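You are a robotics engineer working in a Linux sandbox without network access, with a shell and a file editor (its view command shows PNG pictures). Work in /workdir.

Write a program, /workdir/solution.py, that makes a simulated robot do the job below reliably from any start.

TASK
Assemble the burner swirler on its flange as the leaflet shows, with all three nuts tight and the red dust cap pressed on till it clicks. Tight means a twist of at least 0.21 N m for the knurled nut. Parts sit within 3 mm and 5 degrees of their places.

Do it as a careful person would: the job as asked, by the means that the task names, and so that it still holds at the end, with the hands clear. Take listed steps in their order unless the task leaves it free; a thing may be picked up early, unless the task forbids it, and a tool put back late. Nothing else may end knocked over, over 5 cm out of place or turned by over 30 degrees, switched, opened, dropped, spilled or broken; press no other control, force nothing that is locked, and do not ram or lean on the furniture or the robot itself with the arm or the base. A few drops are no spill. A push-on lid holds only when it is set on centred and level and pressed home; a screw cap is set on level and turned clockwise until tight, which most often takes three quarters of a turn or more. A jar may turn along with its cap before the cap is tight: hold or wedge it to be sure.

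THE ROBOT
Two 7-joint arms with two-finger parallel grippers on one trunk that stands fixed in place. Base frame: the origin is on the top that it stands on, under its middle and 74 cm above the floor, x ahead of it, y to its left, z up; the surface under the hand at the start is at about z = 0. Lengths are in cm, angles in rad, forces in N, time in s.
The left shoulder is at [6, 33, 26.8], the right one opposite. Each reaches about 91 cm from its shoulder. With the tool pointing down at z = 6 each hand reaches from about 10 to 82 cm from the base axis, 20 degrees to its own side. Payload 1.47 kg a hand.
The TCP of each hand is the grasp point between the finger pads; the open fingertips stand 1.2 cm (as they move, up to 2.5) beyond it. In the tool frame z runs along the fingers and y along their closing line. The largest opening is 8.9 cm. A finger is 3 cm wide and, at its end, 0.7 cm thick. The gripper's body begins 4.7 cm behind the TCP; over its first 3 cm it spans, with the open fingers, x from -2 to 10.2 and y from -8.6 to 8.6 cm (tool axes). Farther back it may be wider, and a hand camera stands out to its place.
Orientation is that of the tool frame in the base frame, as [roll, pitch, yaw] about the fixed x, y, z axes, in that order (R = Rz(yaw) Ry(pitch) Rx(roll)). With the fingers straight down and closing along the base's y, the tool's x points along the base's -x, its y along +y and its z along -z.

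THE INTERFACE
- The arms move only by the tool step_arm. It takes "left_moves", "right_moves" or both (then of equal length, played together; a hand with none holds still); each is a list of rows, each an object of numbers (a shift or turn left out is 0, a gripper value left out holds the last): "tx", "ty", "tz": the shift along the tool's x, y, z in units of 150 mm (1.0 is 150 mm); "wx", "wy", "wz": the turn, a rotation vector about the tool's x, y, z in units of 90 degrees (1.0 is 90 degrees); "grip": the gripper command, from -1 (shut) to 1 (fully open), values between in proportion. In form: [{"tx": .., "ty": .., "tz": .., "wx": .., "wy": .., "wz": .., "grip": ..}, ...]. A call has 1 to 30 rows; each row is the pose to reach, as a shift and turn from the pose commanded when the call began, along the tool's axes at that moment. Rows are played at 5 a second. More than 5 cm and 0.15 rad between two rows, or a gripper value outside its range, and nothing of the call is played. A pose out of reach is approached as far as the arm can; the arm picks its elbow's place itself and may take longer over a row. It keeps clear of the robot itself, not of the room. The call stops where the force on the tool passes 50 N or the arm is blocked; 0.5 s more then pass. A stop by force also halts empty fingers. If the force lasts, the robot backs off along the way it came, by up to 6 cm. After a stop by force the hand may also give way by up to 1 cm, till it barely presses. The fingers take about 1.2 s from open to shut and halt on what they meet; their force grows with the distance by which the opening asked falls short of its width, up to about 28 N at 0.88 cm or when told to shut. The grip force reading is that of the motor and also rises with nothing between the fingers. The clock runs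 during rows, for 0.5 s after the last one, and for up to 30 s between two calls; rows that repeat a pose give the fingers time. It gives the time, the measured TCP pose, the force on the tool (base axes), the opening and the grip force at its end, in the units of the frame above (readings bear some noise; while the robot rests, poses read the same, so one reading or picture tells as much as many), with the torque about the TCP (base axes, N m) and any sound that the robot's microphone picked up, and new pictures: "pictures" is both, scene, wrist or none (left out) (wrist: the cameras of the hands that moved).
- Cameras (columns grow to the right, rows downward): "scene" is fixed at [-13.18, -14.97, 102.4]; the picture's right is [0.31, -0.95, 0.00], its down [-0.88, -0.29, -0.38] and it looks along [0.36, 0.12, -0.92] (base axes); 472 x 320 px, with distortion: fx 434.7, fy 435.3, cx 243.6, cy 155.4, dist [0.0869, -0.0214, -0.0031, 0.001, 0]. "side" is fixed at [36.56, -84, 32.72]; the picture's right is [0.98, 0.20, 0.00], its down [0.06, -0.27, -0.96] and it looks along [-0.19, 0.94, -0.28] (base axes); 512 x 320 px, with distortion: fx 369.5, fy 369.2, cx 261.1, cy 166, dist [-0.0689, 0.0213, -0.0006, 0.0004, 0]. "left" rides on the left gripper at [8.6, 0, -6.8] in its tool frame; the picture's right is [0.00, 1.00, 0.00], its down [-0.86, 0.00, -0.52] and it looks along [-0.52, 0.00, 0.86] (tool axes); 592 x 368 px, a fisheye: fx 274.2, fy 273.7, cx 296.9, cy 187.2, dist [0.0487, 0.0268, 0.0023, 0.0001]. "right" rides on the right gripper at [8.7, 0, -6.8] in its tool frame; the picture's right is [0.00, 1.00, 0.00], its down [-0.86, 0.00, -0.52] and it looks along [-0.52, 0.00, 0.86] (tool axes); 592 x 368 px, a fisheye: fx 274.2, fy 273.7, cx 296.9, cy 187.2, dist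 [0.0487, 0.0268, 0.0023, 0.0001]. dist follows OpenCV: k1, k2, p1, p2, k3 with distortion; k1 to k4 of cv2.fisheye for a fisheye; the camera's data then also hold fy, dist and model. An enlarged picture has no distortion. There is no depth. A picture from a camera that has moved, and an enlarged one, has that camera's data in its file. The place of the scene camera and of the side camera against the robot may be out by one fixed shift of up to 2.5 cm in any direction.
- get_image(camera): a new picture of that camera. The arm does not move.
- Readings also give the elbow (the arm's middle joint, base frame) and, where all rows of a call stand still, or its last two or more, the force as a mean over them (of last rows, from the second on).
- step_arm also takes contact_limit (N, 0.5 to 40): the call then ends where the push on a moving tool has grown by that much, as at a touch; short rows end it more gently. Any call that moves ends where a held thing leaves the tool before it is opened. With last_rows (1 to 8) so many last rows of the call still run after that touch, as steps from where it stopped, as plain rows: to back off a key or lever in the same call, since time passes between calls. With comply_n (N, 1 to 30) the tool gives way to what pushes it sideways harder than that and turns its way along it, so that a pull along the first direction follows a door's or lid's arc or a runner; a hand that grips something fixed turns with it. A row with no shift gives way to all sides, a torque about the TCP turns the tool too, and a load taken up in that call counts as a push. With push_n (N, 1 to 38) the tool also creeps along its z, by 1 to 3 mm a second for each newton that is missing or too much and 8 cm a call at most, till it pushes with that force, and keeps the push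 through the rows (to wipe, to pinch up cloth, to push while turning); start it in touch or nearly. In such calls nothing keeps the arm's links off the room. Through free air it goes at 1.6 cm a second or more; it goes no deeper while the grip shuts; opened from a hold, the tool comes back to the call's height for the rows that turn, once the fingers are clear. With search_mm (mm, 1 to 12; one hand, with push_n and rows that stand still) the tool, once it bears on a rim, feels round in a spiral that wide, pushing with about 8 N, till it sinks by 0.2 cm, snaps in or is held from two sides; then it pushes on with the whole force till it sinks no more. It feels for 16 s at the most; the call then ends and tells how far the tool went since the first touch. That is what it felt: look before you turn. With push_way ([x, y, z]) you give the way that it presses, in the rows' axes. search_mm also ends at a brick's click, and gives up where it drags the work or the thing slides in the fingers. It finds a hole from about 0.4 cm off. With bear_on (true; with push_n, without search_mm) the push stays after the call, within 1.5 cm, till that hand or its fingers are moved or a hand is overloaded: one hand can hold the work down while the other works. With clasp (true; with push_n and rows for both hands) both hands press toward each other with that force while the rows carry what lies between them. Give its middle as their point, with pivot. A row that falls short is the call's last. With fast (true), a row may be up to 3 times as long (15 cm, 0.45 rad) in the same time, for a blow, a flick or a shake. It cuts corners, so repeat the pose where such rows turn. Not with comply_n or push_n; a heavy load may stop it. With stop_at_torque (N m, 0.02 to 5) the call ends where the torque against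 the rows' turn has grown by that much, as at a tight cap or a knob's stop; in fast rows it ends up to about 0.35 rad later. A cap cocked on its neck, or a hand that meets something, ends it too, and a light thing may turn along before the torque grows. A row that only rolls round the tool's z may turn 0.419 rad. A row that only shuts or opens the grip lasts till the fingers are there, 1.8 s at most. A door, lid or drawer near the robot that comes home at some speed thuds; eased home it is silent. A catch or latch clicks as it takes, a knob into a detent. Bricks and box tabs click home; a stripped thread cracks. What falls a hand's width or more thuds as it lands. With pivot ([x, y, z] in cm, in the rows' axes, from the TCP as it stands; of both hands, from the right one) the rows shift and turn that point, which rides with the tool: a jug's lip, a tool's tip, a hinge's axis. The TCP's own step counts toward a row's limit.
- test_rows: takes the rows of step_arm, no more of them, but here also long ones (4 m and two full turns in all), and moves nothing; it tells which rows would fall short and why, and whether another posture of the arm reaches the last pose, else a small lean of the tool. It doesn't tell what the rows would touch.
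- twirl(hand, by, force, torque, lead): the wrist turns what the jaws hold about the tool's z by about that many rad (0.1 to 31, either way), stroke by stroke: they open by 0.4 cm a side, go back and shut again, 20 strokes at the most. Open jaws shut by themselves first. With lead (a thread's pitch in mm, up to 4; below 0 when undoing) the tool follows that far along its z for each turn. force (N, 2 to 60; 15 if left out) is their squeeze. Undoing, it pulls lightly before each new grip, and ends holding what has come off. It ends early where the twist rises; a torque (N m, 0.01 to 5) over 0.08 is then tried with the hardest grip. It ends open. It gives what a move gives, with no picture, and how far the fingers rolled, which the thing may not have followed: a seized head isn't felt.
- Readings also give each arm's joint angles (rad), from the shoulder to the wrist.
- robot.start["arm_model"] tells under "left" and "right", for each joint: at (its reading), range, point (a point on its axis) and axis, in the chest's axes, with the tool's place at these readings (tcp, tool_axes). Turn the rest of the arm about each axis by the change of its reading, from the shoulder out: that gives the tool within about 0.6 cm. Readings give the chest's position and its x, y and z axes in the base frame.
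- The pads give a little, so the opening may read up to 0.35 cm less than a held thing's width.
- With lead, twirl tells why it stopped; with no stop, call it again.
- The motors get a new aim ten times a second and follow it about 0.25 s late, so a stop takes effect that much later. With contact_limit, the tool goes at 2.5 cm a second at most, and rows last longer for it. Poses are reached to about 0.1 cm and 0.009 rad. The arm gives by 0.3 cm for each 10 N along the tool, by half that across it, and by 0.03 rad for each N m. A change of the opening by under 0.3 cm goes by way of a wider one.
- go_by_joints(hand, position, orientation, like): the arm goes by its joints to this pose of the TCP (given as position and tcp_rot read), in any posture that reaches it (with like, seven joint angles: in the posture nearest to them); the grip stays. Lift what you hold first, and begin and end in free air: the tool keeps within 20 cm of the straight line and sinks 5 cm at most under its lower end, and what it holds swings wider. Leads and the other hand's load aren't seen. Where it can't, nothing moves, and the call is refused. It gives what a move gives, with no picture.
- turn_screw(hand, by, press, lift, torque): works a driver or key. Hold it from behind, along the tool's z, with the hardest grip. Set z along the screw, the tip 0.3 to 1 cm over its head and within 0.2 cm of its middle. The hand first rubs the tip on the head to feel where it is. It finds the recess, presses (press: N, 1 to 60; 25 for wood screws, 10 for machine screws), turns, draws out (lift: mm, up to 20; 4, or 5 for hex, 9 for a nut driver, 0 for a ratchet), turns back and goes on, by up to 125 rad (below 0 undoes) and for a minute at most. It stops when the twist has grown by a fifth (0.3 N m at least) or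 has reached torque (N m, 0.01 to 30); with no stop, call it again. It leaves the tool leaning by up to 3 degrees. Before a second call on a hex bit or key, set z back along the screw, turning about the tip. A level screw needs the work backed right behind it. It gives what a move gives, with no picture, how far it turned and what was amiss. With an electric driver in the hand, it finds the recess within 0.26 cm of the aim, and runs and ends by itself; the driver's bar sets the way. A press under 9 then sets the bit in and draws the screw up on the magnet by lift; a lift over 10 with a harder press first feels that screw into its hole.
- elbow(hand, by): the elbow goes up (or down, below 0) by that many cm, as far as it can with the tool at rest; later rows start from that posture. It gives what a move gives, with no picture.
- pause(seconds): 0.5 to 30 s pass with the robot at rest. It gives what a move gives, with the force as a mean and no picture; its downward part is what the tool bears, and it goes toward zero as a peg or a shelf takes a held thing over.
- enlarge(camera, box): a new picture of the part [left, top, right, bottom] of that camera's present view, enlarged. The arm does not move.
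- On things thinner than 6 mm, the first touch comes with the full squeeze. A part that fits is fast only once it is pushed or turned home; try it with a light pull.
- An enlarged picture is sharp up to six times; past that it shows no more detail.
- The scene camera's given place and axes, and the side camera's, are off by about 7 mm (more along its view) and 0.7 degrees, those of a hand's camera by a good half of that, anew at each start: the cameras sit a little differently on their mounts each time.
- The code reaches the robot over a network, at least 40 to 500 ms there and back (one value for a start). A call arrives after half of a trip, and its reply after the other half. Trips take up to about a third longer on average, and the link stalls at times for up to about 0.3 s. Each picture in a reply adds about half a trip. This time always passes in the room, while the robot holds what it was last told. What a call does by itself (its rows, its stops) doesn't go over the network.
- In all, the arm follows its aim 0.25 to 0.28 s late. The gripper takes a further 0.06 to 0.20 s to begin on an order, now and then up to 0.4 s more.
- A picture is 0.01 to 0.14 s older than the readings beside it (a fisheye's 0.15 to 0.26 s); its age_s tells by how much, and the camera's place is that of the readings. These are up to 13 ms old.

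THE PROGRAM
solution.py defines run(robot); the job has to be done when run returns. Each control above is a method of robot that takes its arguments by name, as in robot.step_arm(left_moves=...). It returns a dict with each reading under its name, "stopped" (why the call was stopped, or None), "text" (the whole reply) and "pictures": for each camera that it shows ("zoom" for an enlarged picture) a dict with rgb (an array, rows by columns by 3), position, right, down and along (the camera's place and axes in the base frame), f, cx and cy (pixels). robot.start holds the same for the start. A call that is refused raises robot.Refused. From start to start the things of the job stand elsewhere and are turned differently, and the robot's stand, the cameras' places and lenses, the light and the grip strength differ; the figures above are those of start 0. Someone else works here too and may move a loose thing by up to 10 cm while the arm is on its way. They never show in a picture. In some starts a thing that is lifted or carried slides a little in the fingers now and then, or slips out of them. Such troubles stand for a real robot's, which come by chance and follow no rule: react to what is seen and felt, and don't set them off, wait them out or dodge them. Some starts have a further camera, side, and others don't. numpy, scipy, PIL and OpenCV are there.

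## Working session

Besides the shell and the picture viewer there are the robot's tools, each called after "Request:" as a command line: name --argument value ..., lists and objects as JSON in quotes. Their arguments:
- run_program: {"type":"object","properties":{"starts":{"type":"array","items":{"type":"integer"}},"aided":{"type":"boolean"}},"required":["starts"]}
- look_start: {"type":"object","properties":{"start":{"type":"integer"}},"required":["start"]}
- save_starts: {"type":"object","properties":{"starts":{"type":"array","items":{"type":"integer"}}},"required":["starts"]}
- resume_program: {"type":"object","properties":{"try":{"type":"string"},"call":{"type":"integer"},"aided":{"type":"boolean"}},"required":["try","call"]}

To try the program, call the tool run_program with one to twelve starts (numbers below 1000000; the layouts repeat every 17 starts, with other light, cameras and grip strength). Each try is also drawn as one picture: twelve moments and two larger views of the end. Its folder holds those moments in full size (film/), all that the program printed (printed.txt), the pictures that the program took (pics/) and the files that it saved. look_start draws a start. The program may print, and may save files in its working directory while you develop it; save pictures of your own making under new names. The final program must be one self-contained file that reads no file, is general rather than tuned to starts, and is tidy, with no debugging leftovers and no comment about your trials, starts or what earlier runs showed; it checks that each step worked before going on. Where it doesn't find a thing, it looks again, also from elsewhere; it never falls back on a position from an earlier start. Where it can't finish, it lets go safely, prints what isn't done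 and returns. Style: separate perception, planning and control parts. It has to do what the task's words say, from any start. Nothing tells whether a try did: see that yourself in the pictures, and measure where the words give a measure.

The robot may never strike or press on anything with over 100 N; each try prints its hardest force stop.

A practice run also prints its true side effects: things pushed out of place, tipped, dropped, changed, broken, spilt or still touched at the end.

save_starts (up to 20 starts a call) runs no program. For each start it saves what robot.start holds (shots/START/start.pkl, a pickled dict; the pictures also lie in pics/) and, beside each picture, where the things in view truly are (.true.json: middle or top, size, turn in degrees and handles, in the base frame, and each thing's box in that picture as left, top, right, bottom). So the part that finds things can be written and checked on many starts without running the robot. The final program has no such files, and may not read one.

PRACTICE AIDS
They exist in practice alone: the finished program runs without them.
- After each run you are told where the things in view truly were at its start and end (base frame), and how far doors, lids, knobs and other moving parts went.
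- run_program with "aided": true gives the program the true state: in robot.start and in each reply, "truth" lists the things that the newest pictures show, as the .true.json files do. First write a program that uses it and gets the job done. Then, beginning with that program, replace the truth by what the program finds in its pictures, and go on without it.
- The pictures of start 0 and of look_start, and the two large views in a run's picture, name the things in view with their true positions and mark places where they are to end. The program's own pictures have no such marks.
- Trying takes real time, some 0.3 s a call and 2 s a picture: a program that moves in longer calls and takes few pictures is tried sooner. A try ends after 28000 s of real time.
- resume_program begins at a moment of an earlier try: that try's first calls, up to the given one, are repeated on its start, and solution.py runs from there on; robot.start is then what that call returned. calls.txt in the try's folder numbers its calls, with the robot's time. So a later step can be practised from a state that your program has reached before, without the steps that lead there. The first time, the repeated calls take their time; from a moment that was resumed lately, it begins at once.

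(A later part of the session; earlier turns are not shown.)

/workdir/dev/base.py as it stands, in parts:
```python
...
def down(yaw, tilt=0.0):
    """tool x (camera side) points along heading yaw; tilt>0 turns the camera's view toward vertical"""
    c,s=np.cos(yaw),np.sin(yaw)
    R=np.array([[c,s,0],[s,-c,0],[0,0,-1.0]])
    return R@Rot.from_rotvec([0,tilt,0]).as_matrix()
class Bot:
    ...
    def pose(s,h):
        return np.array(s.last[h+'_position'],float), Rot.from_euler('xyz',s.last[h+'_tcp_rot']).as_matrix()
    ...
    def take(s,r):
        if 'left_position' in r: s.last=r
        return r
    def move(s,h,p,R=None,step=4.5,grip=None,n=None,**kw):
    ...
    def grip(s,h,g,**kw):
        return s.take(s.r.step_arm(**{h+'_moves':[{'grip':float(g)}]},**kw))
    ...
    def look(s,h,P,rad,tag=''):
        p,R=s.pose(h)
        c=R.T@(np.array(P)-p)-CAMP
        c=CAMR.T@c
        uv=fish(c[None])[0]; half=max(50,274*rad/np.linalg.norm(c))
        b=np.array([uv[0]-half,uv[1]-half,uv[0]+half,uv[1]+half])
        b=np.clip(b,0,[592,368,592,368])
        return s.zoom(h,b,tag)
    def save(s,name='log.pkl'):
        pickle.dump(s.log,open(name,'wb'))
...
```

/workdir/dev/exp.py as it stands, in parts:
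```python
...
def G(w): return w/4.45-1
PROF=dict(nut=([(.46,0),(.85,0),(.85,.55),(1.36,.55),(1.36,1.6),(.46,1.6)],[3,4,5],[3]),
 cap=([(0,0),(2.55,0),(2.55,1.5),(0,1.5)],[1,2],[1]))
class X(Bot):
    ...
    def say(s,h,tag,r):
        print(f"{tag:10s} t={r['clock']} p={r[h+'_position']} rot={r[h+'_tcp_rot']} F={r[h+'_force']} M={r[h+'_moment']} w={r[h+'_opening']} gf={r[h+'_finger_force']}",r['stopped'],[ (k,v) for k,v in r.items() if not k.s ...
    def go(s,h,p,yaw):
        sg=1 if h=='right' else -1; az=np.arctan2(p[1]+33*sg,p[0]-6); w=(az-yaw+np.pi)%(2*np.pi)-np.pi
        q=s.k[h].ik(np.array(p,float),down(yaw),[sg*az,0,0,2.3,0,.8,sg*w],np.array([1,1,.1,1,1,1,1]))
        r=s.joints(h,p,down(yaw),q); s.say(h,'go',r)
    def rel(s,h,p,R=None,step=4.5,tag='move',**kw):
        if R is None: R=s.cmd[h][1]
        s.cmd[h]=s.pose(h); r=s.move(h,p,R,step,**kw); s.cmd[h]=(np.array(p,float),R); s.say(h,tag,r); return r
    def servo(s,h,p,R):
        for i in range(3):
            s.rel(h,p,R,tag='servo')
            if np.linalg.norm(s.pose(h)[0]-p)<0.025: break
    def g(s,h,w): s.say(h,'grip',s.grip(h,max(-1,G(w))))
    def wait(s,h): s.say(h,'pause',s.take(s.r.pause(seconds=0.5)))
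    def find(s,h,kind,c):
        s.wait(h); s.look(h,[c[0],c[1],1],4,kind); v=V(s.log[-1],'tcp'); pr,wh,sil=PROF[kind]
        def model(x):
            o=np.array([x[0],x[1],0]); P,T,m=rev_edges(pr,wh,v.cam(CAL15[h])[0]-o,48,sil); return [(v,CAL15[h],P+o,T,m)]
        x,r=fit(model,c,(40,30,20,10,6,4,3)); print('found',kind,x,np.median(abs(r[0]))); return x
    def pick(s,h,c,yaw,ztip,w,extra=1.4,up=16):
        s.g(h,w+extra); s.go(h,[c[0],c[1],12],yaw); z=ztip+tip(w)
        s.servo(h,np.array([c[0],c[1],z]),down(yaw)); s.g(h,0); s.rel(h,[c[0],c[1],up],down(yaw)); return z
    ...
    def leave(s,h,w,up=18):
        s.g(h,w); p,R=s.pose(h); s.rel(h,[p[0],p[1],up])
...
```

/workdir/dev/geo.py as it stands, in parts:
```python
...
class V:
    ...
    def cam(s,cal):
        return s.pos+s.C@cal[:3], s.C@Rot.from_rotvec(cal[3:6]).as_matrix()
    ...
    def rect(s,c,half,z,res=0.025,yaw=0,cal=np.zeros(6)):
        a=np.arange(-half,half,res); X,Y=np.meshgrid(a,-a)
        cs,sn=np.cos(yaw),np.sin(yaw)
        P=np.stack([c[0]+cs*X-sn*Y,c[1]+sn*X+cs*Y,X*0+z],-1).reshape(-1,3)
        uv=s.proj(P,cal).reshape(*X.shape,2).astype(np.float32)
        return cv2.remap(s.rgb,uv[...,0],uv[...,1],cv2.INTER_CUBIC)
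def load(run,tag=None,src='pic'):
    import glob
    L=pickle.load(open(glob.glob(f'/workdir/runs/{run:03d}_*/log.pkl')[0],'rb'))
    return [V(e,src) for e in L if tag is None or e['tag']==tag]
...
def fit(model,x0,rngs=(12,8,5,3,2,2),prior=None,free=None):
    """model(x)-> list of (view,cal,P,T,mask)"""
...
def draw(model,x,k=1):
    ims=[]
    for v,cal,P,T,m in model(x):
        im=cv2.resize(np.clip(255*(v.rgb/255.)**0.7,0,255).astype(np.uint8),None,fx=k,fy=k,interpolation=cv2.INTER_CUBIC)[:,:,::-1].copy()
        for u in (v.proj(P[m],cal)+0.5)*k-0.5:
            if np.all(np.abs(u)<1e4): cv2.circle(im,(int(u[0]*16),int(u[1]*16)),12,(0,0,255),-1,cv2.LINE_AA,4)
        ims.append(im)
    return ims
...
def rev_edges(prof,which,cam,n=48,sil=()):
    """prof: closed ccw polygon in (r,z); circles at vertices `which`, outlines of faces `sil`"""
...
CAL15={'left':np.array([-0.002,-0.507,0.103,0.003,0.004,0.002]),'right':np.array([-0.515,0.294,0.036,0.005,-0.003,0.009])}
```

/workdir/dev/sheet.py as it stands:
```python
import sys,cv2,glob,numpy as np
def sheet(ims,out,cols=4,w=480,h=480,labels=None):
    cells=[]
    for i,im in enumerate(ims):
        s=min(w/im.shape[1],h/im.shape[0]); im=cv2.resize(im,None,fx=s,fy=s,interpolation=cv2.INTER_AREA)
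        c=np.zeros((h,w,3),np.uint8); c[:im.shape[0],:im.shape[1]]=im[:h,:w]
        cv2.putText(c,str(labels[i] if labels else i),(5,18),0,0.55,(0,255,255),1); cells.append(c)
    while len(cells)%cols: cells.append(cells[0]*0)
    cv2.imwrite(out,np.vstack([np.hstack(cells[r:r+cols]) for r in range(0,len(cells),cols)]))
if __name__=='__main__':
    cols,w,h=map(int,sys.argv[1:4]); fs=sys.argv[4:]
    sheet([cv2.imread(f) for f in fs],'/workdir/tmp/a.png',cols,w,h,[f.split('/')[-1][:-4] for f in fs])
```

```bash
cd /workdir; cut -c1-900 runs/011_start15/printed.txt | head -45
```

```text
go         t=641.3 p=[33.17, 8.5, 15.99] rot=[-3.137, -0.002, 1.499] F=[0.4, -0.2, -0.4] M=[0.0, 0.0, 0.0] w=3.46 gf=0.1 None []
grip       t=642.5 p=[33.15, 8.5, 15.99] rot=[-3.138, -0.002, 1.499] F=[0.3, 0.1, 0.3] M=[0.03, -0.03, 0.0] w=3.95 gf=0.1 None []
[{'name': 'burner flange', 'centre': [35.2, 16.2, 3.5], 'size': [18.8, 18.8, 7.0], 'yaw': -74.0, 'tilt': 0, 'foot_top_z': [0.0, 7.0]}, {'name': 'knurled nut', 'centre': [16.6, 11.8, 0.8], 'size': [2.8, 2.8, 1.6], 'yaw': -52.0, 'tilt': 0, 'foot_top_z': [0.0, 1.6]}, {'name': 'knurled nut', 'centre': [33.2, 8.5, 6.4], 'size': [2.8, 2.8, 1.6], 'yaw': 132.0, 'tilt': 0, 'foot_top_z': [5.6, 7.2]}]
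servo      t=643.9 p=[33.16, 8.46, 8.61] rot=[3.139, 0.0, 1.497] F=[0.6, -0.1, -0.3] M=[-0.02, 0.02, 0.02] w=3.95 gf=0.0 None []
servo      t=644.9 p=[33.26, 8.49, 8.38] rot=[3.137, -0.002, 1.497] F=[0.5, -0.7, 0.2] M=[0.02, -0.01, -0.01] w=3.95 gf=0.1 None []
servo      t=645.8 p=[33.28, 8.48, 8.59] rot=[-3.138, -0.002, 1.508] F=[0.5, 0.1, 0.4] M=[0.01, 0.01, 0.0] w=3.95 gf=0.0 None []
grip       t=647.3 p=[33.19, 8.51, 8.57] rot=[-3.138, 0.002, 1.506] F=[1.2, -0.3, -0.4] M=[0.02, -0.14, 0.1] w=2.82 gf=22.2 None []
roll 0.04 yaw 1.471 Mz [0.13, -0.02, 0.1] F [0.57, -0.19, 0.11] 2.82 21.6 [[-74.0], [-52.0], [132.0]]
roll 0.04 yaw 1.433 Mz [0.17, 0.06, -0.02] F [0.06, 0.22, 0.33] 2.82 22.2 [[-74.0], [-52.0], [132.0]]
roll 0.04 yaw 1.393 Mz [0.05, 0.07, -0.01] F [-2.84, -0.26, 0.74] 2.79 22.2 [[-74.0], [-52.0], [132.0]]
roll 0.04 yaw 1.352 Mz [0.12, 0.07, 0.07] F [-2.99, -0.31, 0.71] 2.79 22.0 [[-74.0], [-52.0], [132.0]]
roll 0.04 yaw 1.312 Mz [0.17, 0.06, 0.1] F [-0.11, -0.3, 0.43] 2.79 22.0 [[-74.0], [-52.0], [132.0]]
roll 0.04 yaw 1.273 Mz [0.15, 0.13, 0.16] F [-0.41, 0.24, 2.69] 2.79 22.0 [[-74.0], [-52.0], [132.0]]
roll 0.04 yaw 1.237 Mz [0.26, 0.26, 0.21] F [-0.1, -0.48, 2.93] 2.79 21.3 [[-74.0], [-52.0], [131.0]]
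roll 0.04 yaw 1.196 Mz [0.23, 0.08, 0.11] F [0.31, -0.56, 0.01] 2.82 21.6 [[-74.0], [-52.0], [131.0]]
roll 0.04 yaw 1.157 Mz [0.19, 0.04, 0.1] F [0.12, 0.47, 2.76] 2.82 21.8 [[-74.0], [-52.0], [131.0]]
roll 0.04 yaw 1.119 Mz [0.23, 0.17, 0.03] F [0.12, -0.18, 2.75] 2.82 21.7 [[-74.0], [-52.0], [131.0]]
roll -0.05 yaw 1.149 Mz [-0.15, -0.04, 0.0] F [-0.34, 0.09, 3.08] 2.82 22.6 [[-74.0], [-52.0], [131.0]]
roll -0.05 yaw 1.199 Mz [-0.09, 0.0, 0.03] F [-0.33, 2.5, 0.12] 2.82 21.6 [[-74.0], [-52.0], [131.0]]
roll -0.05 yaw 1.25 Mz [-0.16, -0.08, -0.04] F [-0.24, -0.71, 0.19] 2.76 22.0 [[-74.0], [-52.0], [131.0]]
roll -0.05 yaw 1.3 Mz [-0.22, -0.17, 0.01] F [-0.14, 0.4, 0.11] 2.76 22.1 [[-74.0], [-52.0], [132.0]]
roll -0.05 yaw 1.344 Mz [-0.21, -0.07, -0.03] F [-0.18, 0.09, 0.42] 2.76 21.5 [[-74.0], [-52.0], [133.0]]
roll -0.05 yaw 1.4 Mz [-0.16, 0.0, 0.02] F [0.19, 0.36, 0.05] 2.76 21.5 [[-74.0], [-52.0], [136.0]]
roll -0.05 yaw 1.45 Mz [-0.11, -0.07, -0.01] F [-0.79, -2.85, 1.27] 2.76 21.7 [[-74.0], [-52.0], [139.0]]
roll -0.05 yaw 1.501 Mz [-0.09, -0.05, -0.04] F [0.11, -0.11, 0.04] 2.76 21.3 [[-74.0], [-52.0], [142.0]]
roll -0.05 yaw 1.555 Mz [-0.07, -0.03, 0.0] F [-2.66, -2.62, 1.57] 2.76 22.1 [[-74.0], [-52.0], [145.0]]
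roll -0.05 yaw 1.599 Mz [-0.03, 0.0, -0.03] F [-1.1, -2.85, 0.87] 2.76 22.6 [[-74.0], [-52.0], [147.0]]
roll -0.05 yaw 1.653 Mz [-0.03, -0.03, -0.05] F [-2.32, -0.71, 0.69] 2.76 21.7 [[-74.0], [-52.0], [150.0], [-178.0]]
roll -0.05 yaw 1.705 Mz [-0.05, -0.02, -0.04] F [-3.27, -2.74, 1.61] 2.76 21.5 [[-74.0], [-52.0], [153.0], [-178.0]]
roll -0.05 yaw 1.752 Mz [-0.02, 0.02, -0.01] F [-1.7, -3.01, 1.17] 2.76 21.6 [[-74.0], [-52.0], [156.0], [-178.0]]
roll -0.05 yaw 1.805 Mz [-0.02, 0.01, 0.01] F [-0.73, -2.72, 0.05] 2.76 22.0 [[-74.0], [-52.0], [159.0], [-178.0]]
roll -0.05 yaw 1.857 Mz [-0.05, -0.04, -0.02] F [-3.35, -3.71, 0.95] 2.76 21.4 [[-74.0], [-52.0], [162.0], [-178.0]]
roll -0.05 yaw 1.899 Mz [-0.04, 0.02, -0.01] F [-2.0, -3.24, 0.69] 2.76 21.9 [[-74.0], [-52.0], [164.0], [-178.0]]
roll -0.05 yaw 1.953 Mz [-0.02, -0.05, -0.03] F [-2.92, -0.48, -0.05] 2.76 21.5 [[-74.0], [-52.0], [167.0]]
roll -0.05 yaw 2.0 Mz [-0.03, -0.03, -0.06] F [-3.03, -1.6, -0.22] 2.76 21.4 [[-74.0], [-52.0], [170.0]]
roll -0.05 yaw 2.056 Mz [-0.03, -0.05, 0.01] F [-4.08, -3.51, 0.91] 2.76 21.9 [[-74.0], [-52.0], [173.0]]
roll -0.05 yaw 2.106 Mz [-0.04, -0.07, 0.01] F [-3.22, -1.28, 0.11] 2.76 21.8 [[-74.0], [-52.0], [176.0]]
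roll 0.05 yaw 2.054 Mz [0.04, 0.0, -0.05] F [-3.98, -3.59, 0.78] 2.76 22.0 [[-74.0], [-52.0], [173.0]]
roll 0.05 yaw 2.007 Mz [0.01, 0.02, 0.0] F [-0.24, -0.19, 0.44] 2.76 22.2 [[-74.0], [-52.0], [171.0]]
roll 0.05 yaw 1.959 Mz [0.01, -0.02, -0.06] F [0.1, -0.3, 0.14] 2.76 21.9 [[-74.0], [-52.0], [168.0]]
roll 0.05 yaw 1.906 Mz [0.0, -0.01, 0.02] F [0.15, 0.0, 0.34] 2.76 21.6 [[-74.0], [-52.0], [165.0], [-178.0]]
roll 0.05 yaw 1.857 Mz [0.04, 0.01, 0.03] F [-0.01, -0.02, 0.29] 2.76 21.8 [[-74.0], [-52.0], [162.0], [-178.0]]
roll 0.05 yaw 1.805 Mz [0.03, 0.01, 0.01] F [-0.82, -2.5, 1.12] 2.76 22.3 [[-74.0], [-52.0], [159.0], [-178.0]]
roll 0.05 yaw 1.757 Mz [0.03, 0.06, 0.03] F [-0.29, -0.14, -0.01] 2.76 22.7 [[-74.0], [-52.0], [156.0], [-178.0]]
roll 0.05 yaw 1.707 Mz [0.06, 0.05, 0.03] F [-2.68, -0.57, 0.47] 2.76 22.4 [[-74.0], [-52.0], [153.0], [-178.0]]
```

```bash
cd /workdir; tail -3 runs/011_start15/calls.txt; cat > solution.py <<'EOF'
import sys; sys.path.insert(0,'/workdir/dev')
from exp import *
def run(robot):
    b=X(robot)
    def ang():
        r=robot.get_image(camera='scene')
        return [t['yaw'] for t in r['truth'] if ('nut' in t['name'] and t['centre'][2]>5 and t['centre'][1]<10) or 'flange' in t['name']]
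    try:
        h='right'
        S=np.array([33.25,8.52])
        def roll(a,n=1,tag='',**kw):
            r=b.take(robot.step_arm(right_moves=[dict(wz=a*(k+1)/n/(np.pi/2)) for k in range(n)],**kw))
            print(tag,'roll',a,n,kw,'yaw',r[h+'_tcp_rot'][2],'Mz',r[h+'_moment'][2],r[h+'_opening'],r[h+'_finger_force'],r['stopped'],ang(),flush=True)
        def reset(z=8.5):
            b.grip(h,G(3.6)); b.cmd[h]=b.pose(h); b.move(h,[*S,z],down(0.5)); b.grip(h,-1)
            roll(-1.2,8,'undo'); b.grip(h,G(3.6)); b.cmd[h]=b.pose(h); b.move(h,[*S,z],down(2.2)); b.grip(h,-1)
        for z in (8.5,8.15):
            print('z',z)
            reset(z); roll(2.4,30); 
            reset(z); roll(2.4,6); 
            reset(z); roll(2.4,2,fast=True) if 0 else roll(2.4,6,fast=True)
            reset(z)
            r=b.take(robot.twirl(hand=h,by=4,force=60,torque=0.4)); print('twirl',r['stopped'],r['fingers rolled'],r['strokes'],ang())
            r=b.take(robot.twirl(hand=h,by=4,force=60,torque=0.3)); print('twirl',r['stopped'],r['fingers rolled'],r['strokes'],ang())
            r=b.take(robot.twirl(hand=h,by=4,force=60,torque=0.27)); print('twirl',r['stopped'],r['fingers rolled'],r['strokes'],ang())
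        b.g(h,3.5)
    finally: b.save()
EOF
```

```text
558 851.4 s pause
559 851.6 s get_image
560 853.6 s step_arm
```

Request:
resume_program --try "011_start15" --call 340 --aided true

```text
start 15: the program ran to its end; ended at 902 s after 89 calls; force stops 0; side effects: none; picture: runs/012_start15/film.png
truly, at the start (base frame, cm): burner flange middle [35.2, 16.3, 3.5], turned -74.0 degrees; swirl vane middle [40.3, 47.0, 3.2], turned -16.0 degrees; swirl vane middle [39.3, 43.5, 3.2], turned -16.0 degrees; swirl vane middle [38.3, 40.1, 3.2], turned -16.0 degrees; swirl vane middle [37.4, 36.6, 3.2], turned -16.0 degrees; swirl vane middle [36.4, 33.1, 3.2], turned -16.0 degrees; swirl vane middle [34.6, 46.7, 3.2], turned -16.0 degrees; swirl vane middle [33.6, 43.3, 3.2], turned -16.0 degrees; swirl vane middle [32.7, 39.8, 3.2], turned -16.0 degrees; swirl vane middle [31.7, 36.3, 3.2], turned -16.0 degrees; hub cone middle [23.2, 52.8, 1.6], turned 40.0 degrees; fuel nozzle middle [40.4, 59.6, 1.6], turned 179.0 degrees; outlet cover middle [19.1, -7.4, 2.0], turned 97.0 degrees; copper seal ring middle [32.1, 59.2, 0.5], turned -84.0 degrees; knurled nut middle [16.6, 11.8, 0.8], turned -52.0 degrees; knurled nut middle [47.1, -20.3, 0.8], turned 122.0 degrees
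truly, at the end (base frame, cm): burner flange middle [35.2, 16.2, 3.5], turned -75.0 degrees; swirl vane middle [38.2, 12.1, 3.0], turned -14.0 degrees; swirl vane middle [40.2, 15.0, 3.0], turned 25.0 degrees; swirl vane middle [39.8, 18.6, 3.0], turned -115.0 degrees; swirl vane middle [37.3, 21.0, 3.0], turned -74.0 degrees; swirl vane middle [33.7, 21.2, 3.0], turned -34.0 degrees; swirl vane middle [30.8, 19.1, 3.0], turned 7.0 degrees; swirl vane middle [30.0, 15.6, 3.0], turned 46.0 degrees; swirl vane middle [31.5, 12.5, 3.0], turned -94.0 degrees; swirl vane middle [34.9, 11.0, 3.0], turned -54.0 degrees; hub cone middle [35.1, 16.2, 2.6], turned -5.0 degrees; fuel nozzle middle [35.1, 16.1, 4.6], turned 145.0 degrees; outlet cover middle [34.3, 17.0, 6.9], turned 45.0 degrees; copper seal ring middle [32.1, 59.2, 0.5], turned -84.0 degrees; knurled nut middle [16.6, 11.8, 0.8], turned -52.0 degrees; knurled nut middle [33.1, 8.5, 6.4], turned 126.0 degrees
z 8.5
undo roll -1.2 8 {} yaw 1.705 Mz -0.01 2.77 21.5 None [-74.0, -160.0]
 roll 2.4 30 {} yaw -0.201 Mz 0.15 2.77 22.0 None [-74.0, 132.0]
undo roll -1.2 8 {} yaw 1.709 Mz -0.03 2.78 21.8 None [-74.0, -160.0]
 roll 2.4 6 {} yaw -0.194 Mz 0.11 2.81 21.7 None [-74.0, 129.0]
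undo roll -1.2 8 {} yaw 1.705 Mz -0.05 2.75 21.6 None [-74.0, -164.0]
 roll 2.4 6 {'fast': True} yaw -0.201 Mz 0.14 2.8 21.5 None [-75.0, 129.0]
undo roll -1.2 8 {} yaw 1.704 Mz -0.18 2.75 21.9 None [-75.0, 129.0]
twirl None 3.997 2 [-75.0, 128.0]
twirl None 3.997 3 [-75.0, 127.0]
twirl the twist at the wrist rose to the torque asked for 0.559 2 [-75.0, 127.0]
z 8.15
undo roll -1.2 8 {} yaw 1.7 Mz -0.26 2.81 21.7 None [-75.0, 127.0]
 roll 2.4 30 {} yaw -0.201 Mz 0.09 2.78 22.2 None [-75.0, 126.0]
undo roll -1.2 8 {} yaw 1.691 Mz -0.22 2.73 22.4 None [-75.0, 127.0]
 roll 2.4 6 {} yaw -0.208 Mz 0.15 2.83 22.2 None [-75.0, 126.0]
undo roll -1.2 8 {} yaw 1.698 Mz -0.22 2.77 21.6 None [-75.0, 127.0]
 roll 2.4 6 {'fast': True} yaw -0.197 Mz 0.0 2.75 21.3 None [-75.0, 127.0]
undo roll -1.2 8 {} yaw 1.697 Mz -0.21 2.78 21.6 None [-75.0, 127.0]
twirl None 3.997 2 [-75.0, 127.0]
twirl the twist at the wrist rose to the torque asked for 0.017 2 [-75.0, 127.0]
twirl the twist at the wrist rose to the torque asked for 3.665 4 [-75.0, 126.0]
grip       t=901.5 p=[33.09, 8.42, 8.24] rot=[3.138, -0.007, 1.11] F=[-0.7, 0.1, -0.1] M=[-0.02, -0.01, 0.01] w=3.44 gf=0.1 None []
```

```bash
cd /workdir
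python3 dev/sheet.py 3 480 480 runs/010_start15/pics/386_zoom.png runs/010_start15/pics/390_zoom.png runs/010_start15/pics/393_zoom.png
cat > tmp/t.py <<'EOF'
import sys; sys.path.insert(0,'/workdir/dev')
from exp import *
vs=load(10,'cap','tcp'); cal=CAL15['right']
def model(x):
    o=np.array([x[0],x[1],0]); out=[]
    for v in vs:
        pr=[(0,0),(x[2],0),(x[2],x[3]),(0,x[3])]
        P,T,m=rev_edges(pr,[1,2],v.cam(cal)[0]-o,48,[1]); out.append((v,cal,P+o,T,m))
    return out
x,r=fit(model,[35.4,-29.3,2.55,1.5],(40,30,20,10,6,4,3,3)); print(x,[np.median(abs(a)) for a in r])
cv2.imwrite('tmp/b.png',np.hstack(draw(model,x)))
EOF
python3 tmp/t.py
```

```text
[ 34.805 -29.225   2.583   1.502] [np.float64(1.2318669660298873), np.float64(0.34582493411569726), np.float64(0.46248478935905435)]
```

View /workdir/tmp/b.png

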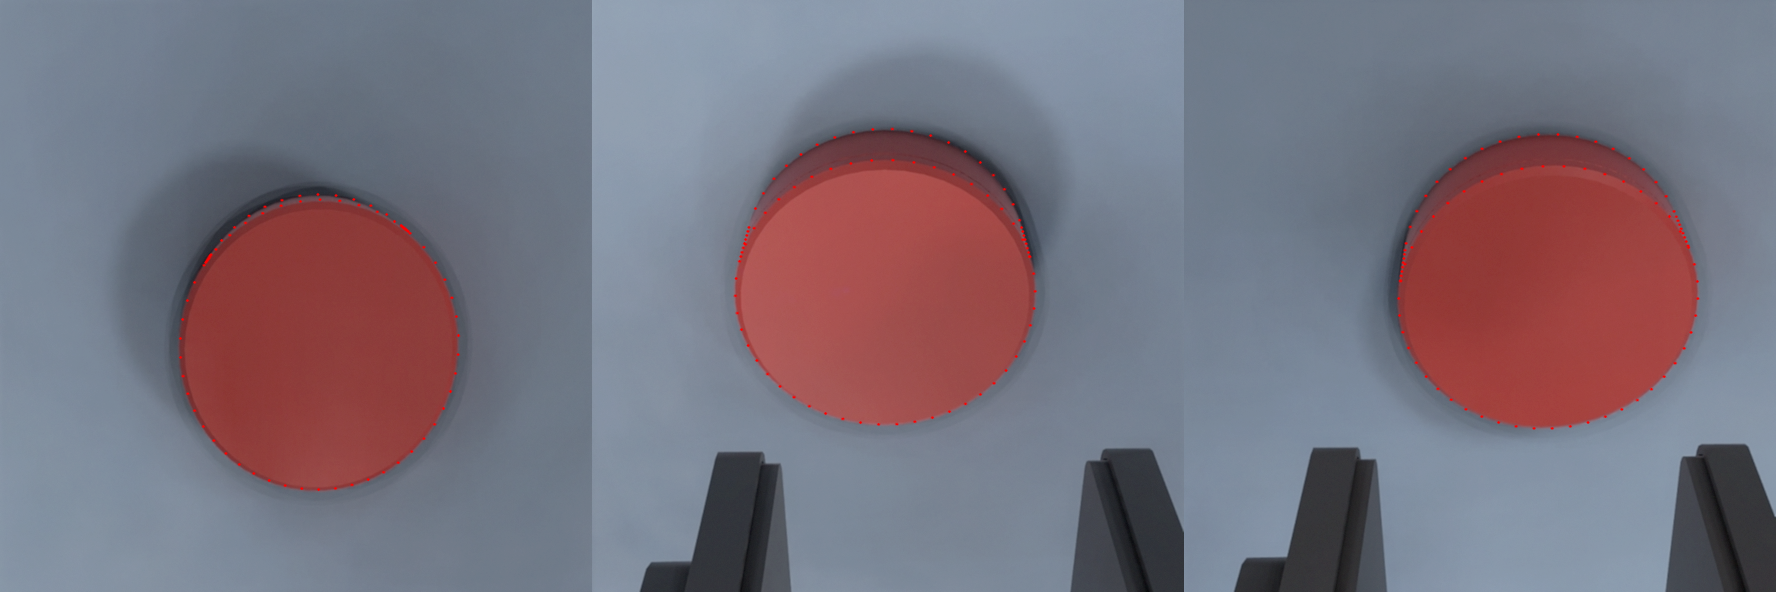

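```bash
cd /workdir; cat > solution.py <<'EOF'
import sys; sys.path.insert(0,'/workdir/dev')
from exp import *
PROF['ring']=([(2.23,0),(2.78,0),(2.78,.9),(2.23,.9)],[0,1,2,3],[1])
PROF['tube']=([(1.8,5.4),(2.17,5.4),(2.17,8.92),(1.8,8.92)],[1,2,3],[1])
def run(robot):
    b=X(robot)
    try:
        h='left'
        b.go(h,[32.09,59.24,11],np.radians(20)); c=b.find(h,'ring',[32.09,59.24])
        z=b.pick(h,c,np.radians(20),0.15,5.56,1.6,up=20)
        b.go(h,[*F,17],np.radians(0)); b.wait(h); b.look(h,[*F,10],7,'ringheld')
        v=V(b.log[-1],'tcp')
        b.servo(h,np.array([*F,z+9.6]),down(0)); b.wait(h); b.look(h,[*F,9],5,'ringheld')
        print('want',z+5.4)
        b.rel(h,[*F,z+5.3],down(0),step=.3,tag='insert',contact_limit=8); b.wait(h); b.look(h,[*F,7],5,'ringheld')
        if b.pose(h)[0][2]>z+6:
            r=b.take(robot.step_arm(left_moves=[{}]*5,push_n=10,search_mm=3)); b.say(h,'search',r); print(r['text'][-300:])
            b.wait(h); b.look(h,[*F,7],5,'ringheld')
        b.leave(h,7); b.wait(h); b.look(h,[*F,7],5,'ringon')
        b.go(h,[32.09,59.24,20],np.radians(20))
        h='right'
        b.go(h,[34.8,-29.22,12],0)
        z=b.pick(h,[34.8,-29.22],0,0.3,5.16,1.6,up=20)
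        b.go(h,[*F,17],np.radians(30)); b.wait(h); b.look(h,[*F,10],7,'capheld')
        b.servo(h,np.array([*F,z+9.6]),down(np.radians(30))); b.wait(h); b.look(h,[*F,9],5,'capheld')
        print('want',z+7.5)
        b.rel(h,[*F,z+7.3],down(np.radians(30)),step=.3,tag='insert',contact_limit=6); b.wait(h); b.look(h,[*F,8],5,'capheld')
        for i in range(8):
            r=b.take(robot.step_arm(right_moves=[dict(tz=0.15/15)]*2)); b.say(h,'press',r)
            if r[h+'_force'][2]>32: break
        b.look(h,[*F,8],5,'capheld')
        b.leave(h,7); b.wait(h); b.look(h,[*F,7],5,'capon')
    finally: b.save()
EOF
```

```text
(no output)
```

Request:
resume_program --try "010_start15" --call 342

```text
start 15: the program ran to its end; ended at 735 s after 58 calls; force stops 1, the hardest at 50 N; side effects: bs cover is still touched; picture: runs/013_start15/film.png
truly, at the start (base frame, cm): burner flange middle [35.2, 16.3, 3.5], turned -74.0 degrees; swirl vane middle [40.3, 47.0, 3.2], turned -16.0 degrees; swirl vane middle [39.3, 43.5, 3.2], turned -16.0 degrees; swirl vane middle [38.3, 40.1, 3.2], turned -16.0 degrees; swirl vane middle [37.4, 36.6, 3.2], turned -16.0 degrees; swirl vane middle [36.4, 33.1, 3.2], turned -16.0 degrees; swirl vane middle [34.6, 46.7, 3.2], turned -16.0 degrees; swirl vane middle [33.6, 43.3, 3.2], turned -16.0 degrees; swirl vane middle [32.7, 39.8, 3.2], turned -16.0 degrees; swirl vane middle [31.7, 36.3, 3.2], turned -16.0 degrees; hub cone middle [23.2, 52.8, 1.6], turned 40.0 degrees; fuel nozzle middle [40.4, 59.6, 1.6], turned 179.0 degrees; outlet cover middle [19.1, -7.4, 2.0], turned 97.0 degrees; copper seal ring middle [32.1, 59.2, 0.5], turned -84.0 degrees; knurled nut middle [16.6, 11.8, 0.8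], turned -52.0 degrees; knurled nut middle [47.1, -20.3, 0.8], turned 122.0 degrees
truly, at the end (base frame, cm): burner flange middle [34.9, 15.6, 3.5], turned -75.0 degrees; swirl vane middle [37.9, 11.1, 3.0], turned -14.0 degrees; swirl vane middle [39.9, 14.3, 3.0], turned 25.0 degrees; swirl vane middle [39.6, 17.8, 3.0], turned -115.0 degrees; swirl vane middle [37.0, 20.3, 3.0], turned -74.0 degrees; swirl vane middle [33.5, 20.6, 3.0], turned -34.0 degrees; swirl vane middle [30.6, 18.5, 3.0], turned 6.0 degrees; swirl vane middle [29.8, 15.1, 3.0], turned 45.0 degrees; swirl vane middle [31.3, 11.8, 3.0], turned -94.0 degrees; swirl vane middle [34.5, 10.4, 3.0], turned -54.0 degrees; hub cone middle [34.9, 15.6, 2.6], turned -6.0 degrees; fuel nozzle middle [34.9, 15.6, 4.6], turned 145.0 degrees; outlet cover middle [34.1, 16.4, 6.9], turned 45.0 degrees; copper seal ring middle [34.8, 15.6, 5.9], turned -101.0 degrees; knurled nut middle [16.6, 11.8, 0.8], turned -52.0 degrees; knurled nut middle [32.8, 7.8, 6.4], turned 132.0 degrees
t=707.6 p=[35.23, 16.35, 12.07] rot=[3.138, -0.004, 0.524] F=[0.4, -0.7, 0.7] M=[0.02, 0.03, 0.0] w=0.02 gf=16.4 None []
servo      t=709.3 p=[35.17, 16.23, 12.02] rot=[-3.14, 0.004, 0.523] F=[-0.2, 0.3, -0.5] M=[0.02, 0.04, 0.0] w=0.02 gf=17.0 None []
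servo      t=710.4 p=[35.18, 16.32, 12.15] rot=[-3.14, 0.004, 0.523] F=[0.8, 0.2, 0.4] M=[0.02, -0.02, -0.01] w=0.02 gf=16.7 None []
pause      t=711.6 p=[35.18, 16.32, 12.15] rot=[-3.14, 0.004, 0.523] F=[0.1, -0.1, 0.1] M=[0.0, 0.03, 0.01] w=0.02 gf=16.6 None []
want 10.022140716628286
insert     t=715.0 p=[35.2, 16.22, 9.95] rot=[3.138, -0.004, 0.524] F=[-0.6, 0.2, -0.5] M=[-0.01, 0.01, 0.05] w=0.02 gf=16.4 None []
pause      t=716.3 p=[35.2, 16.22, 9.94] rot=[3.138, -0.004, 0.524] F=[0.2, 0.1, -1.2] M=[-0.02, -0.01, 0.0] w=0.02 gf=16.5 None []
press      t=717.7 p=[35.2, 16.23, 9.71] rot=[3.138, -0.004, 0.524] F=[-0.1, 0.1, 0.1] M=[0.0, 0.01, 0.01] w=0.02 gf=16.4 None []
press      t=718.9 p=[35.2, 16.24, 9.63] rot=[3.138, -0.004, 0.524] F=[1.6, 0.2, -0.5] M=[0.01, -0.02, 0.02] w=0.02 gf=16.7 None []
press      t=720.0 p=[35.21, 16.26, 9.4] rot=[3.138, -0.004, 0.524] F=[0.3, 0.2, 0.1] M=[0.01, -0.01, -0.02] w=0.02 gf=16.6 None []
press      t=721.1 p=[35.22, 16.26, 9.33] rot=[3.138, -0.004, 0.524] F=[0.3, 0.3, 0.0] M=[0.02, 0.03, -0.03] w=0.02 gf=16.3 None []
press      t=722.2 p=[35.19, 16.26, 9.18] rot=[3.138, -0.004, 0.524] F=[0.1, -1.1, 0.4] M=[0.01, 0.07, -0.02] w=0.02 gf=16.5 None []
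press      t=723.4 p=[35.2, 16.28, 9.0] rot=[3.138, -0.004, 0.524] F=[-0.1, 0.5, -0.4] M=[-0.03, -0.04, 0.01] w=0.02 gf=16.5 None []
press      t=724.6 p=[35.21, 16.4, 8.99] rot=[3.138, -0.004, 0.524] F=[0.1, 0.2, -0.5] M=[0.01, 0.01, -0.03] w=0.02 gf=16.7 None []
press      t=725.7 p=[35.23, 16.39, 8.78] rot=[3.138, -0.004, 0.524] F=[0.1, -0.1, -0.2] M=[0.0, -0.06, 0.03] w=0.02 gf=16.7 None []
grip       t=731.8 p=[35.12, 16.3, 8.81] rot=[3.14, -0.002, 0.524] F=[-1.8, -4.1, 1.7] M=[0.04, -0.06, 0.01] w=1.09 gf=0.1 None []
move       t=733.0 p=[34.77, 15.73, 11.42] rot=[3.138, 0.014, 0.525] F=[0.2, -0.3, 0.4] M=[-0.03, 0.01, -0.02] w=4.44 gf=1.8 stopped in row 3 (right hand): the force on the tool passed its limit at 50 N (the readings are from after the stop); the commanded pose is now the measured one [('stops so far', '1, the hardest at 50 N')]
pause      t=734.2 p=[34.72, 15.74, 11.47] rot=[3.138, 0.016, 0.527] F=[-1.0, -0.3, 2.6] M=[0.06, -0.03, 0.03] w=2.49 gf=0.3 None [('stops so far', '1, the hardest at 50 N')]
```

```bash
cd /workdir; cut -c1-330 runs/013_start15/printed.txt | head -30; python3 dev/sheet.py 5 380 380 runs/013_start15/pics/*.png
```

```text
go         t=654.0 p=[32.11, 59.2, 11.01] rot=[3.142, 0.004, 0.347] F=[0.3, -0.7, 0.3] M=[0.0, 0.01, 0.02] w=2.96 gf=0.0 None []
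pause      t=655.2 p=[32.12, 59.19, 11.04] rot=[-3.14, 0.0, 0.349] F=[0.4, 0.5, -0.3] M=[-0.03, 0.01, 0.0] w=2.96 gf=0.0 None []
found ring [32.118 59.256] 0.8529601776235989
grip       t=657.2 p=[32.12, 59.19, 11.04] rot=[-3.14, 0.0, 0.349] F=[0.9, -0.3, 0.5] M=[0.01, 0.02, -0.01] w=7.13 gf=0.1 None []
go         t=658.2 p=[32.13, 59.26, 12.07] rot=[-3.14, 0.0, 0.349] F=[0.2, 0.4, -0.2] M=[-0.01, 0.01, -0.01] w=7.13 gf=0.1 None []
servo      t=659.5 p=[32.14, 59.21, 2.14] rot=[-3.14, 0.002, 0.349] F=[0.4, 0.6, 0.2] M=[0.01, 0.02, 0.01] w=7.13 gf=0.0 None []
servo      t=660.5 p=[32.08, 59.32, 2.33] rot=[-3.14, 0.0, 0.349] F=[0.6, -0.1, 0.8] M=[-0.02, 0.0, -0.03] w=7.13 gf=0.1 None []
servo      t=661.4 p=[32.2, 59.16, 2.32] rot=[-3.14, 0.0, 0.347] F=[0.9, -0.2, 1.1] M=[0.05, 0.02, 0.03] w=7.13 gf=0.0 None []
grip       t=663.5 p=[32.19, 59.2, 2.34] rot=[3.135, -0.004, 0.347] F=[-0.7, 0.6, 0.9] M=[-0.02, 0.01, 0.02] w=5.6 gf=20.8 None []
move       t=665.0 p=[32.0, 59.07, 19.87] rot=[3.14, 0.004, 0.347] F=[-0.3, 0.4, -1.5] M=[0.01, 0.03, 0.03] w=5.6 gf=21.4 None []
go         t=667.6 p=[35.21, 16.2, 17.0] rot=[-3.142, -0.002, -0.002] F=[0.9, 0.2, -0.7] M=[0.01, 0.0, 0.02] w=5.6 gf=21.0 None []
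pause      t=668.8 p=[35.25, 16.24, 17.01] rot=[-3.142, -0.002, -0.002] F=[-0.3, -0.3, -0.1] M=[-0.01, 0.01, 0.0] w=5.6 gf=21.3 None []
servo      t=670.3 p=[35.09, 16.15, 12.09] rot=[-3.142, -0.002, -0.002] F=[1.1, -0.3, -0.1] M=[0.02, 0.02, 0.03] w=5.6 gf=21.1 None []
servo      t=671.2 p=[35.25, 16.36, 11.87] rot=[3.141, 0.005, 0.005] F=[0.1, 0.8, 0.0] M=[0.05, 0.03, -0.05] w=5.6 gf=21.0 None []
servo      t=672.2 p=[35.24, 16.22, 11.8] rot=[3.142, 0.003, 0.002] F=[0.1, 0.6, -1.0] M=[-0.03, -0.01, -0.02] w=5.6 gf=21.5 None []
pause      t=673.4 p=[35.25, 16.22, 11.8] rot=[3.142, 0.003, 0.002] F=[-0.1, 0.4, -1.4] M=[-0.02, 0.03, 0.0] w=5.6 gf=21.4 None []
want 7.703740007987996
insert     t=677.5 p=[35.23, 16.29, 7.91] rot=[3.138, -0.003, 0.0] F=[-1.1, 0.7, 0.1] M=[-0.02, 0.0, -0.01] w=5.58 gf=21.7 stopped in row 14 (left hand): the force on the tool changed by as much as was asked; the commanded pose now lies on the row's line, as far along as the tool got []
pause      t=678.7 p=[35.23, 16.28, 7.91] rot=[3.138, -0.003, 0.0] F=[-0.9, -0.8, 0.8] M=[-0.03, 0.03, -0.01] w=5.58 gf=21.3 None []
grip       t=680.4 p=[35.23, 16.28, 7.91] rot=[3.138, -0.003, 0.0] F=[0.3, -0.2, 1.2] M=[0.01, -0.01, -0.02] w=6.99 gf=0.1 None []
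move       t=681.8 p=[35.24, 16.21, 17.84] rot=[-3.138, -0.002, 0.0] F=[-0.5, -0.7, 0.1] M=[0.0, 0.0, 0.0] w=6.99 gf=0.1 None []
pause      t=683.0 p=[35.28, 16.18, 17.85] rot=[-3.136, 0.0, 0.0] F=[0.3, -0.5, 0.4] M=[-0.01, -0.03, 0.01] w=6.99 gf=0.1 None []
go         t=685.8 p=[32.04, 59.24, 19.99] rot=[3.14, 0.002, 0.347] F=[0.7, 0.4, 0.5] M=[0.0, -0.02, 0.04] w=6.99 gf=0.0 None []
go         t=688.4 p=[34.78, -29.24, 12.01] rot=[3.138, -0.004, 0.002] F=[0.2, -0.6, 0.2] M=[0.0, 0.01, -0.01] w=3.46 gf=0.1 None []
grip       t=689.9 p=[34.77, -29.24, 11.99] rot=[3.138, -0.002, 0.0] F=[-1.1, 0.0, 0.6] M=[-0.01, -0.02, 0.0] w=6.74 gf=0.1 None []
go         t=690.9 p=[34.77, -29.24, 11.99] rot=[3.138, -0.002, 0.0] F=[-0.2, 0.5, 0.0] M=[-0.02, 0.04, 0.03] w=6.74 gf=0.1 None []
servo      t=692.2 p=[34.95, -29.33, 3.1] rot=[3.131, -0.005, -0.007] F=[-0.9, -5.9, 14.7] M=[-0.6, -0.03, -0.05] w=7.2 gf=6.8 None []
servo      t=693.1 p=[34.7, -29.06, 2.02] rot=[-3.133, 0.0, 0.009] F=[-0.4, -1.3, 3.2] M=[-0.08, -0.03, -0.03] w=7.05 gf=2.1 None []
servo      t=694.0 p=[34.71, -29.26, 2.51] rot=[-3.135, 0.005, -0.002] F=[-0.4, 1.5, 1.5] M=[-0.02, 0.0, 0.0] w=6.97 gf=0.4 None []
grip       t=699.8 p=[34.69, -29.23, 2.6] rot=[-3.133, 0.005, 0.002] F=[-2.3, -0.4, 6.3] M=[0.02, -0.06, 0.01] w=2.47 gf=15.1 None []
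```

View /workdir/tmp/a.png

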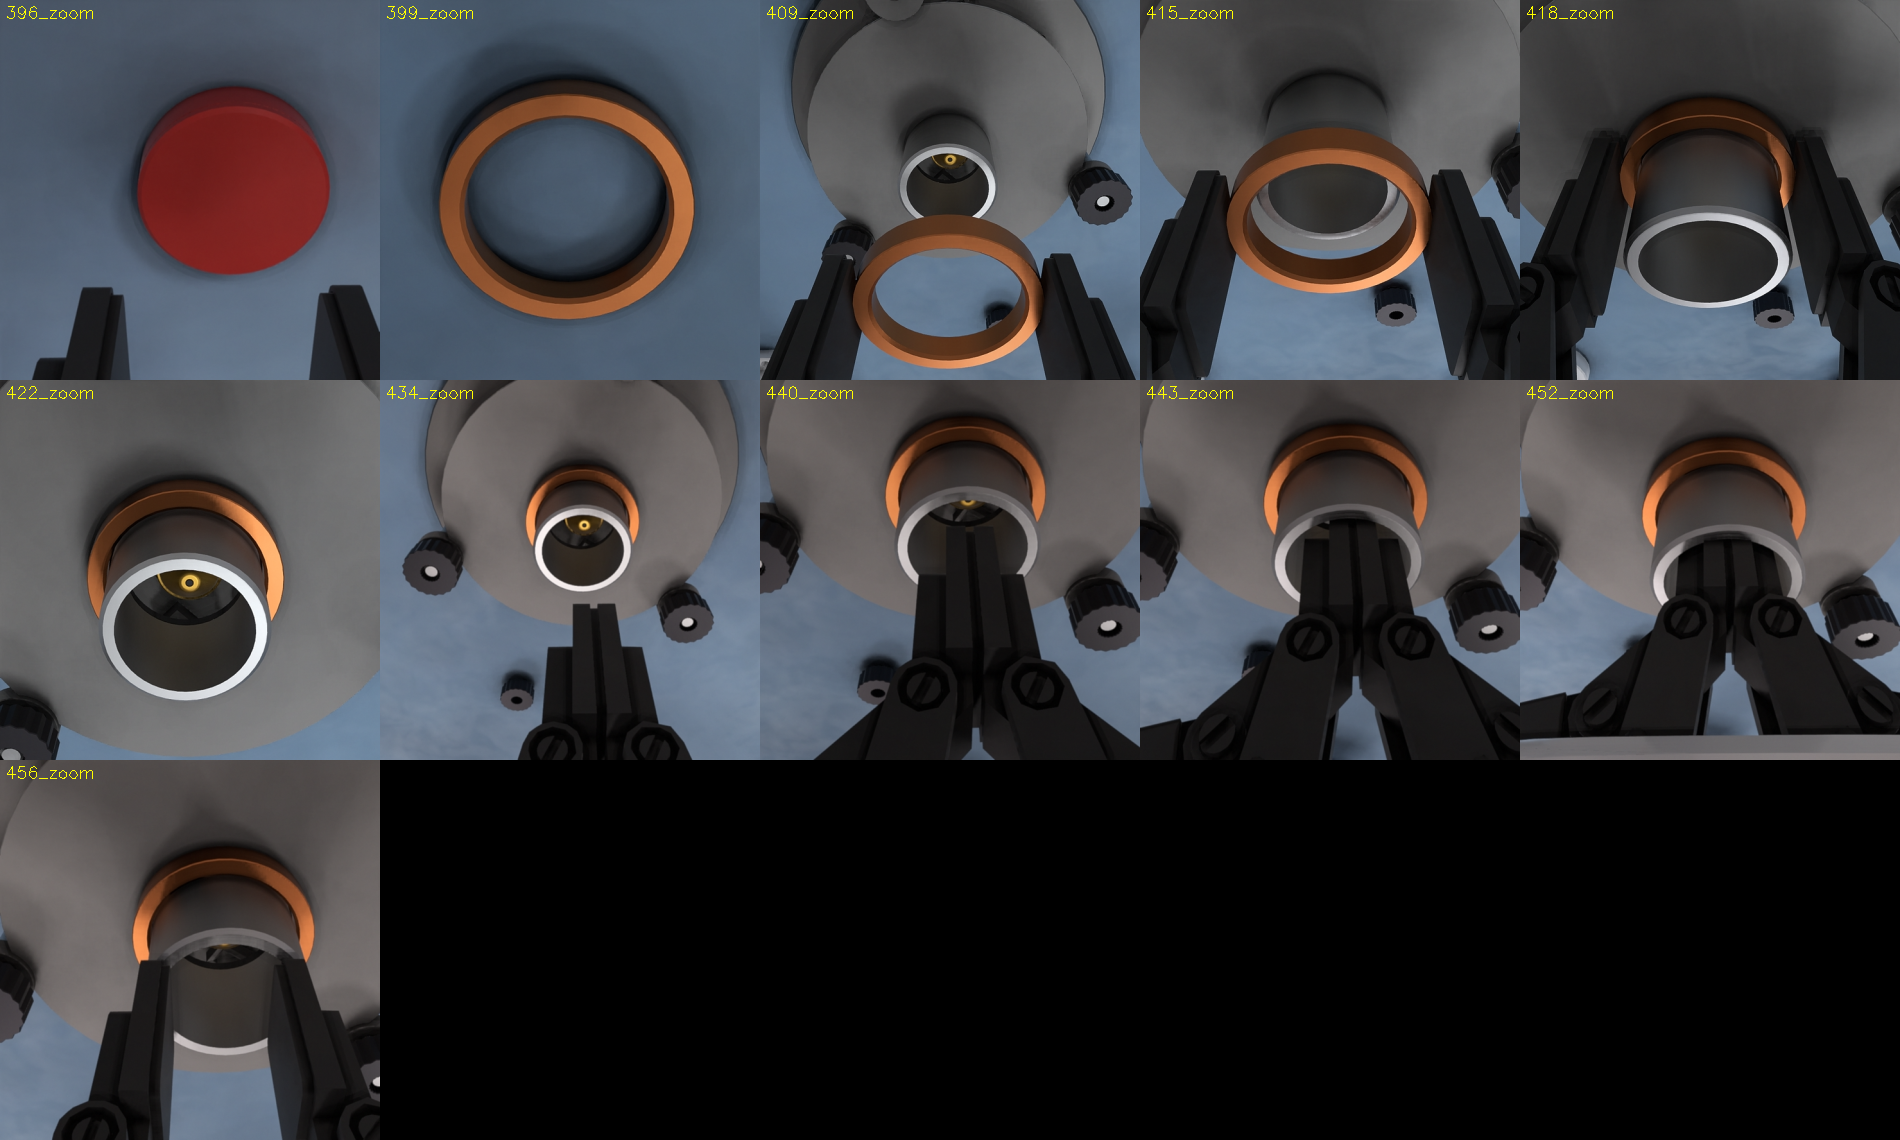

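```bash
cd /workdir; grep -n "" runs/013_start15/calls.txt | sed -n 364,376p; cat > solution.py <<'EOF'
import sys; sys.path.insert(0,'/workdir/dev')
from exp import *
def run(robot):
    b=X(robot)
    try:
        h='right'
        b.go(h,[34.8,-29.22,12],0); b.wait(h)
        p=b.pic(h); v=V(b.log[-1],'tcp'); im=v.rect([34.8,-29.2],12,1.5,0.1,cal=CAL15[h]).astype(float)
        m=im[...,0]>1.8*im[...,2]; yy,xx=np.nonzero(m); c=[34.8-12+xx.mean()*.1,-29.2+12-yy.mean()*.1]; print(c)
        b.go(h,[*c,10],0); c=b.find(h,'cap',c)
        z=b.pick(h,c,0,0.3,5.16,1.6,up=20)
        b.go(h,[*F,17],np.radians(30)); b.wait(h); b.look(h,[*F,10],7,'capheld')
        b.servo(h,np.array([*F,z+9.6]),down(np.radians(30))); b.wait(h); b.look(h,[*F,9],5,'capheld')
        print('want',z+7.5)
        b.rel(h,[*F,z+7.3],down(np.radians(30)),step=.3,tag='insert',contact_limit=6); b.wait(h); b.look(h,[*F,8],5,'capheld')
        for i in range(12):
            r=b.take(robot.step_arm(right_moves=[dict(tz=0.15/15)]*2)); b.say(h,'press',r)
            if r[h+'_force'][2]>32: break
        b.look(h,[*F,8],5,'capheld')
        b.leave(h,7); b.wait(h); b.look(h,[*F,7],5,'capon')
    finally: b.save()
EOF
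```

```text
364:364 680.4 s step_arm
365:365 681.8 s step_arm
366:366 683.0 s pause
367:367 683.2 s enlarge
368:368 685.8 s go_by_joints
369:369 688.4 s go_by_joints
370:370 689.9 s step_arm
371:371 690.9 s go_by_joints
372:372 692.2 s step_arm
373:373 693.1 s step_arm
374:374 694.0 s step_arm
375:375 699.8 s step_arm
376:376 701.3 s step_arm
```

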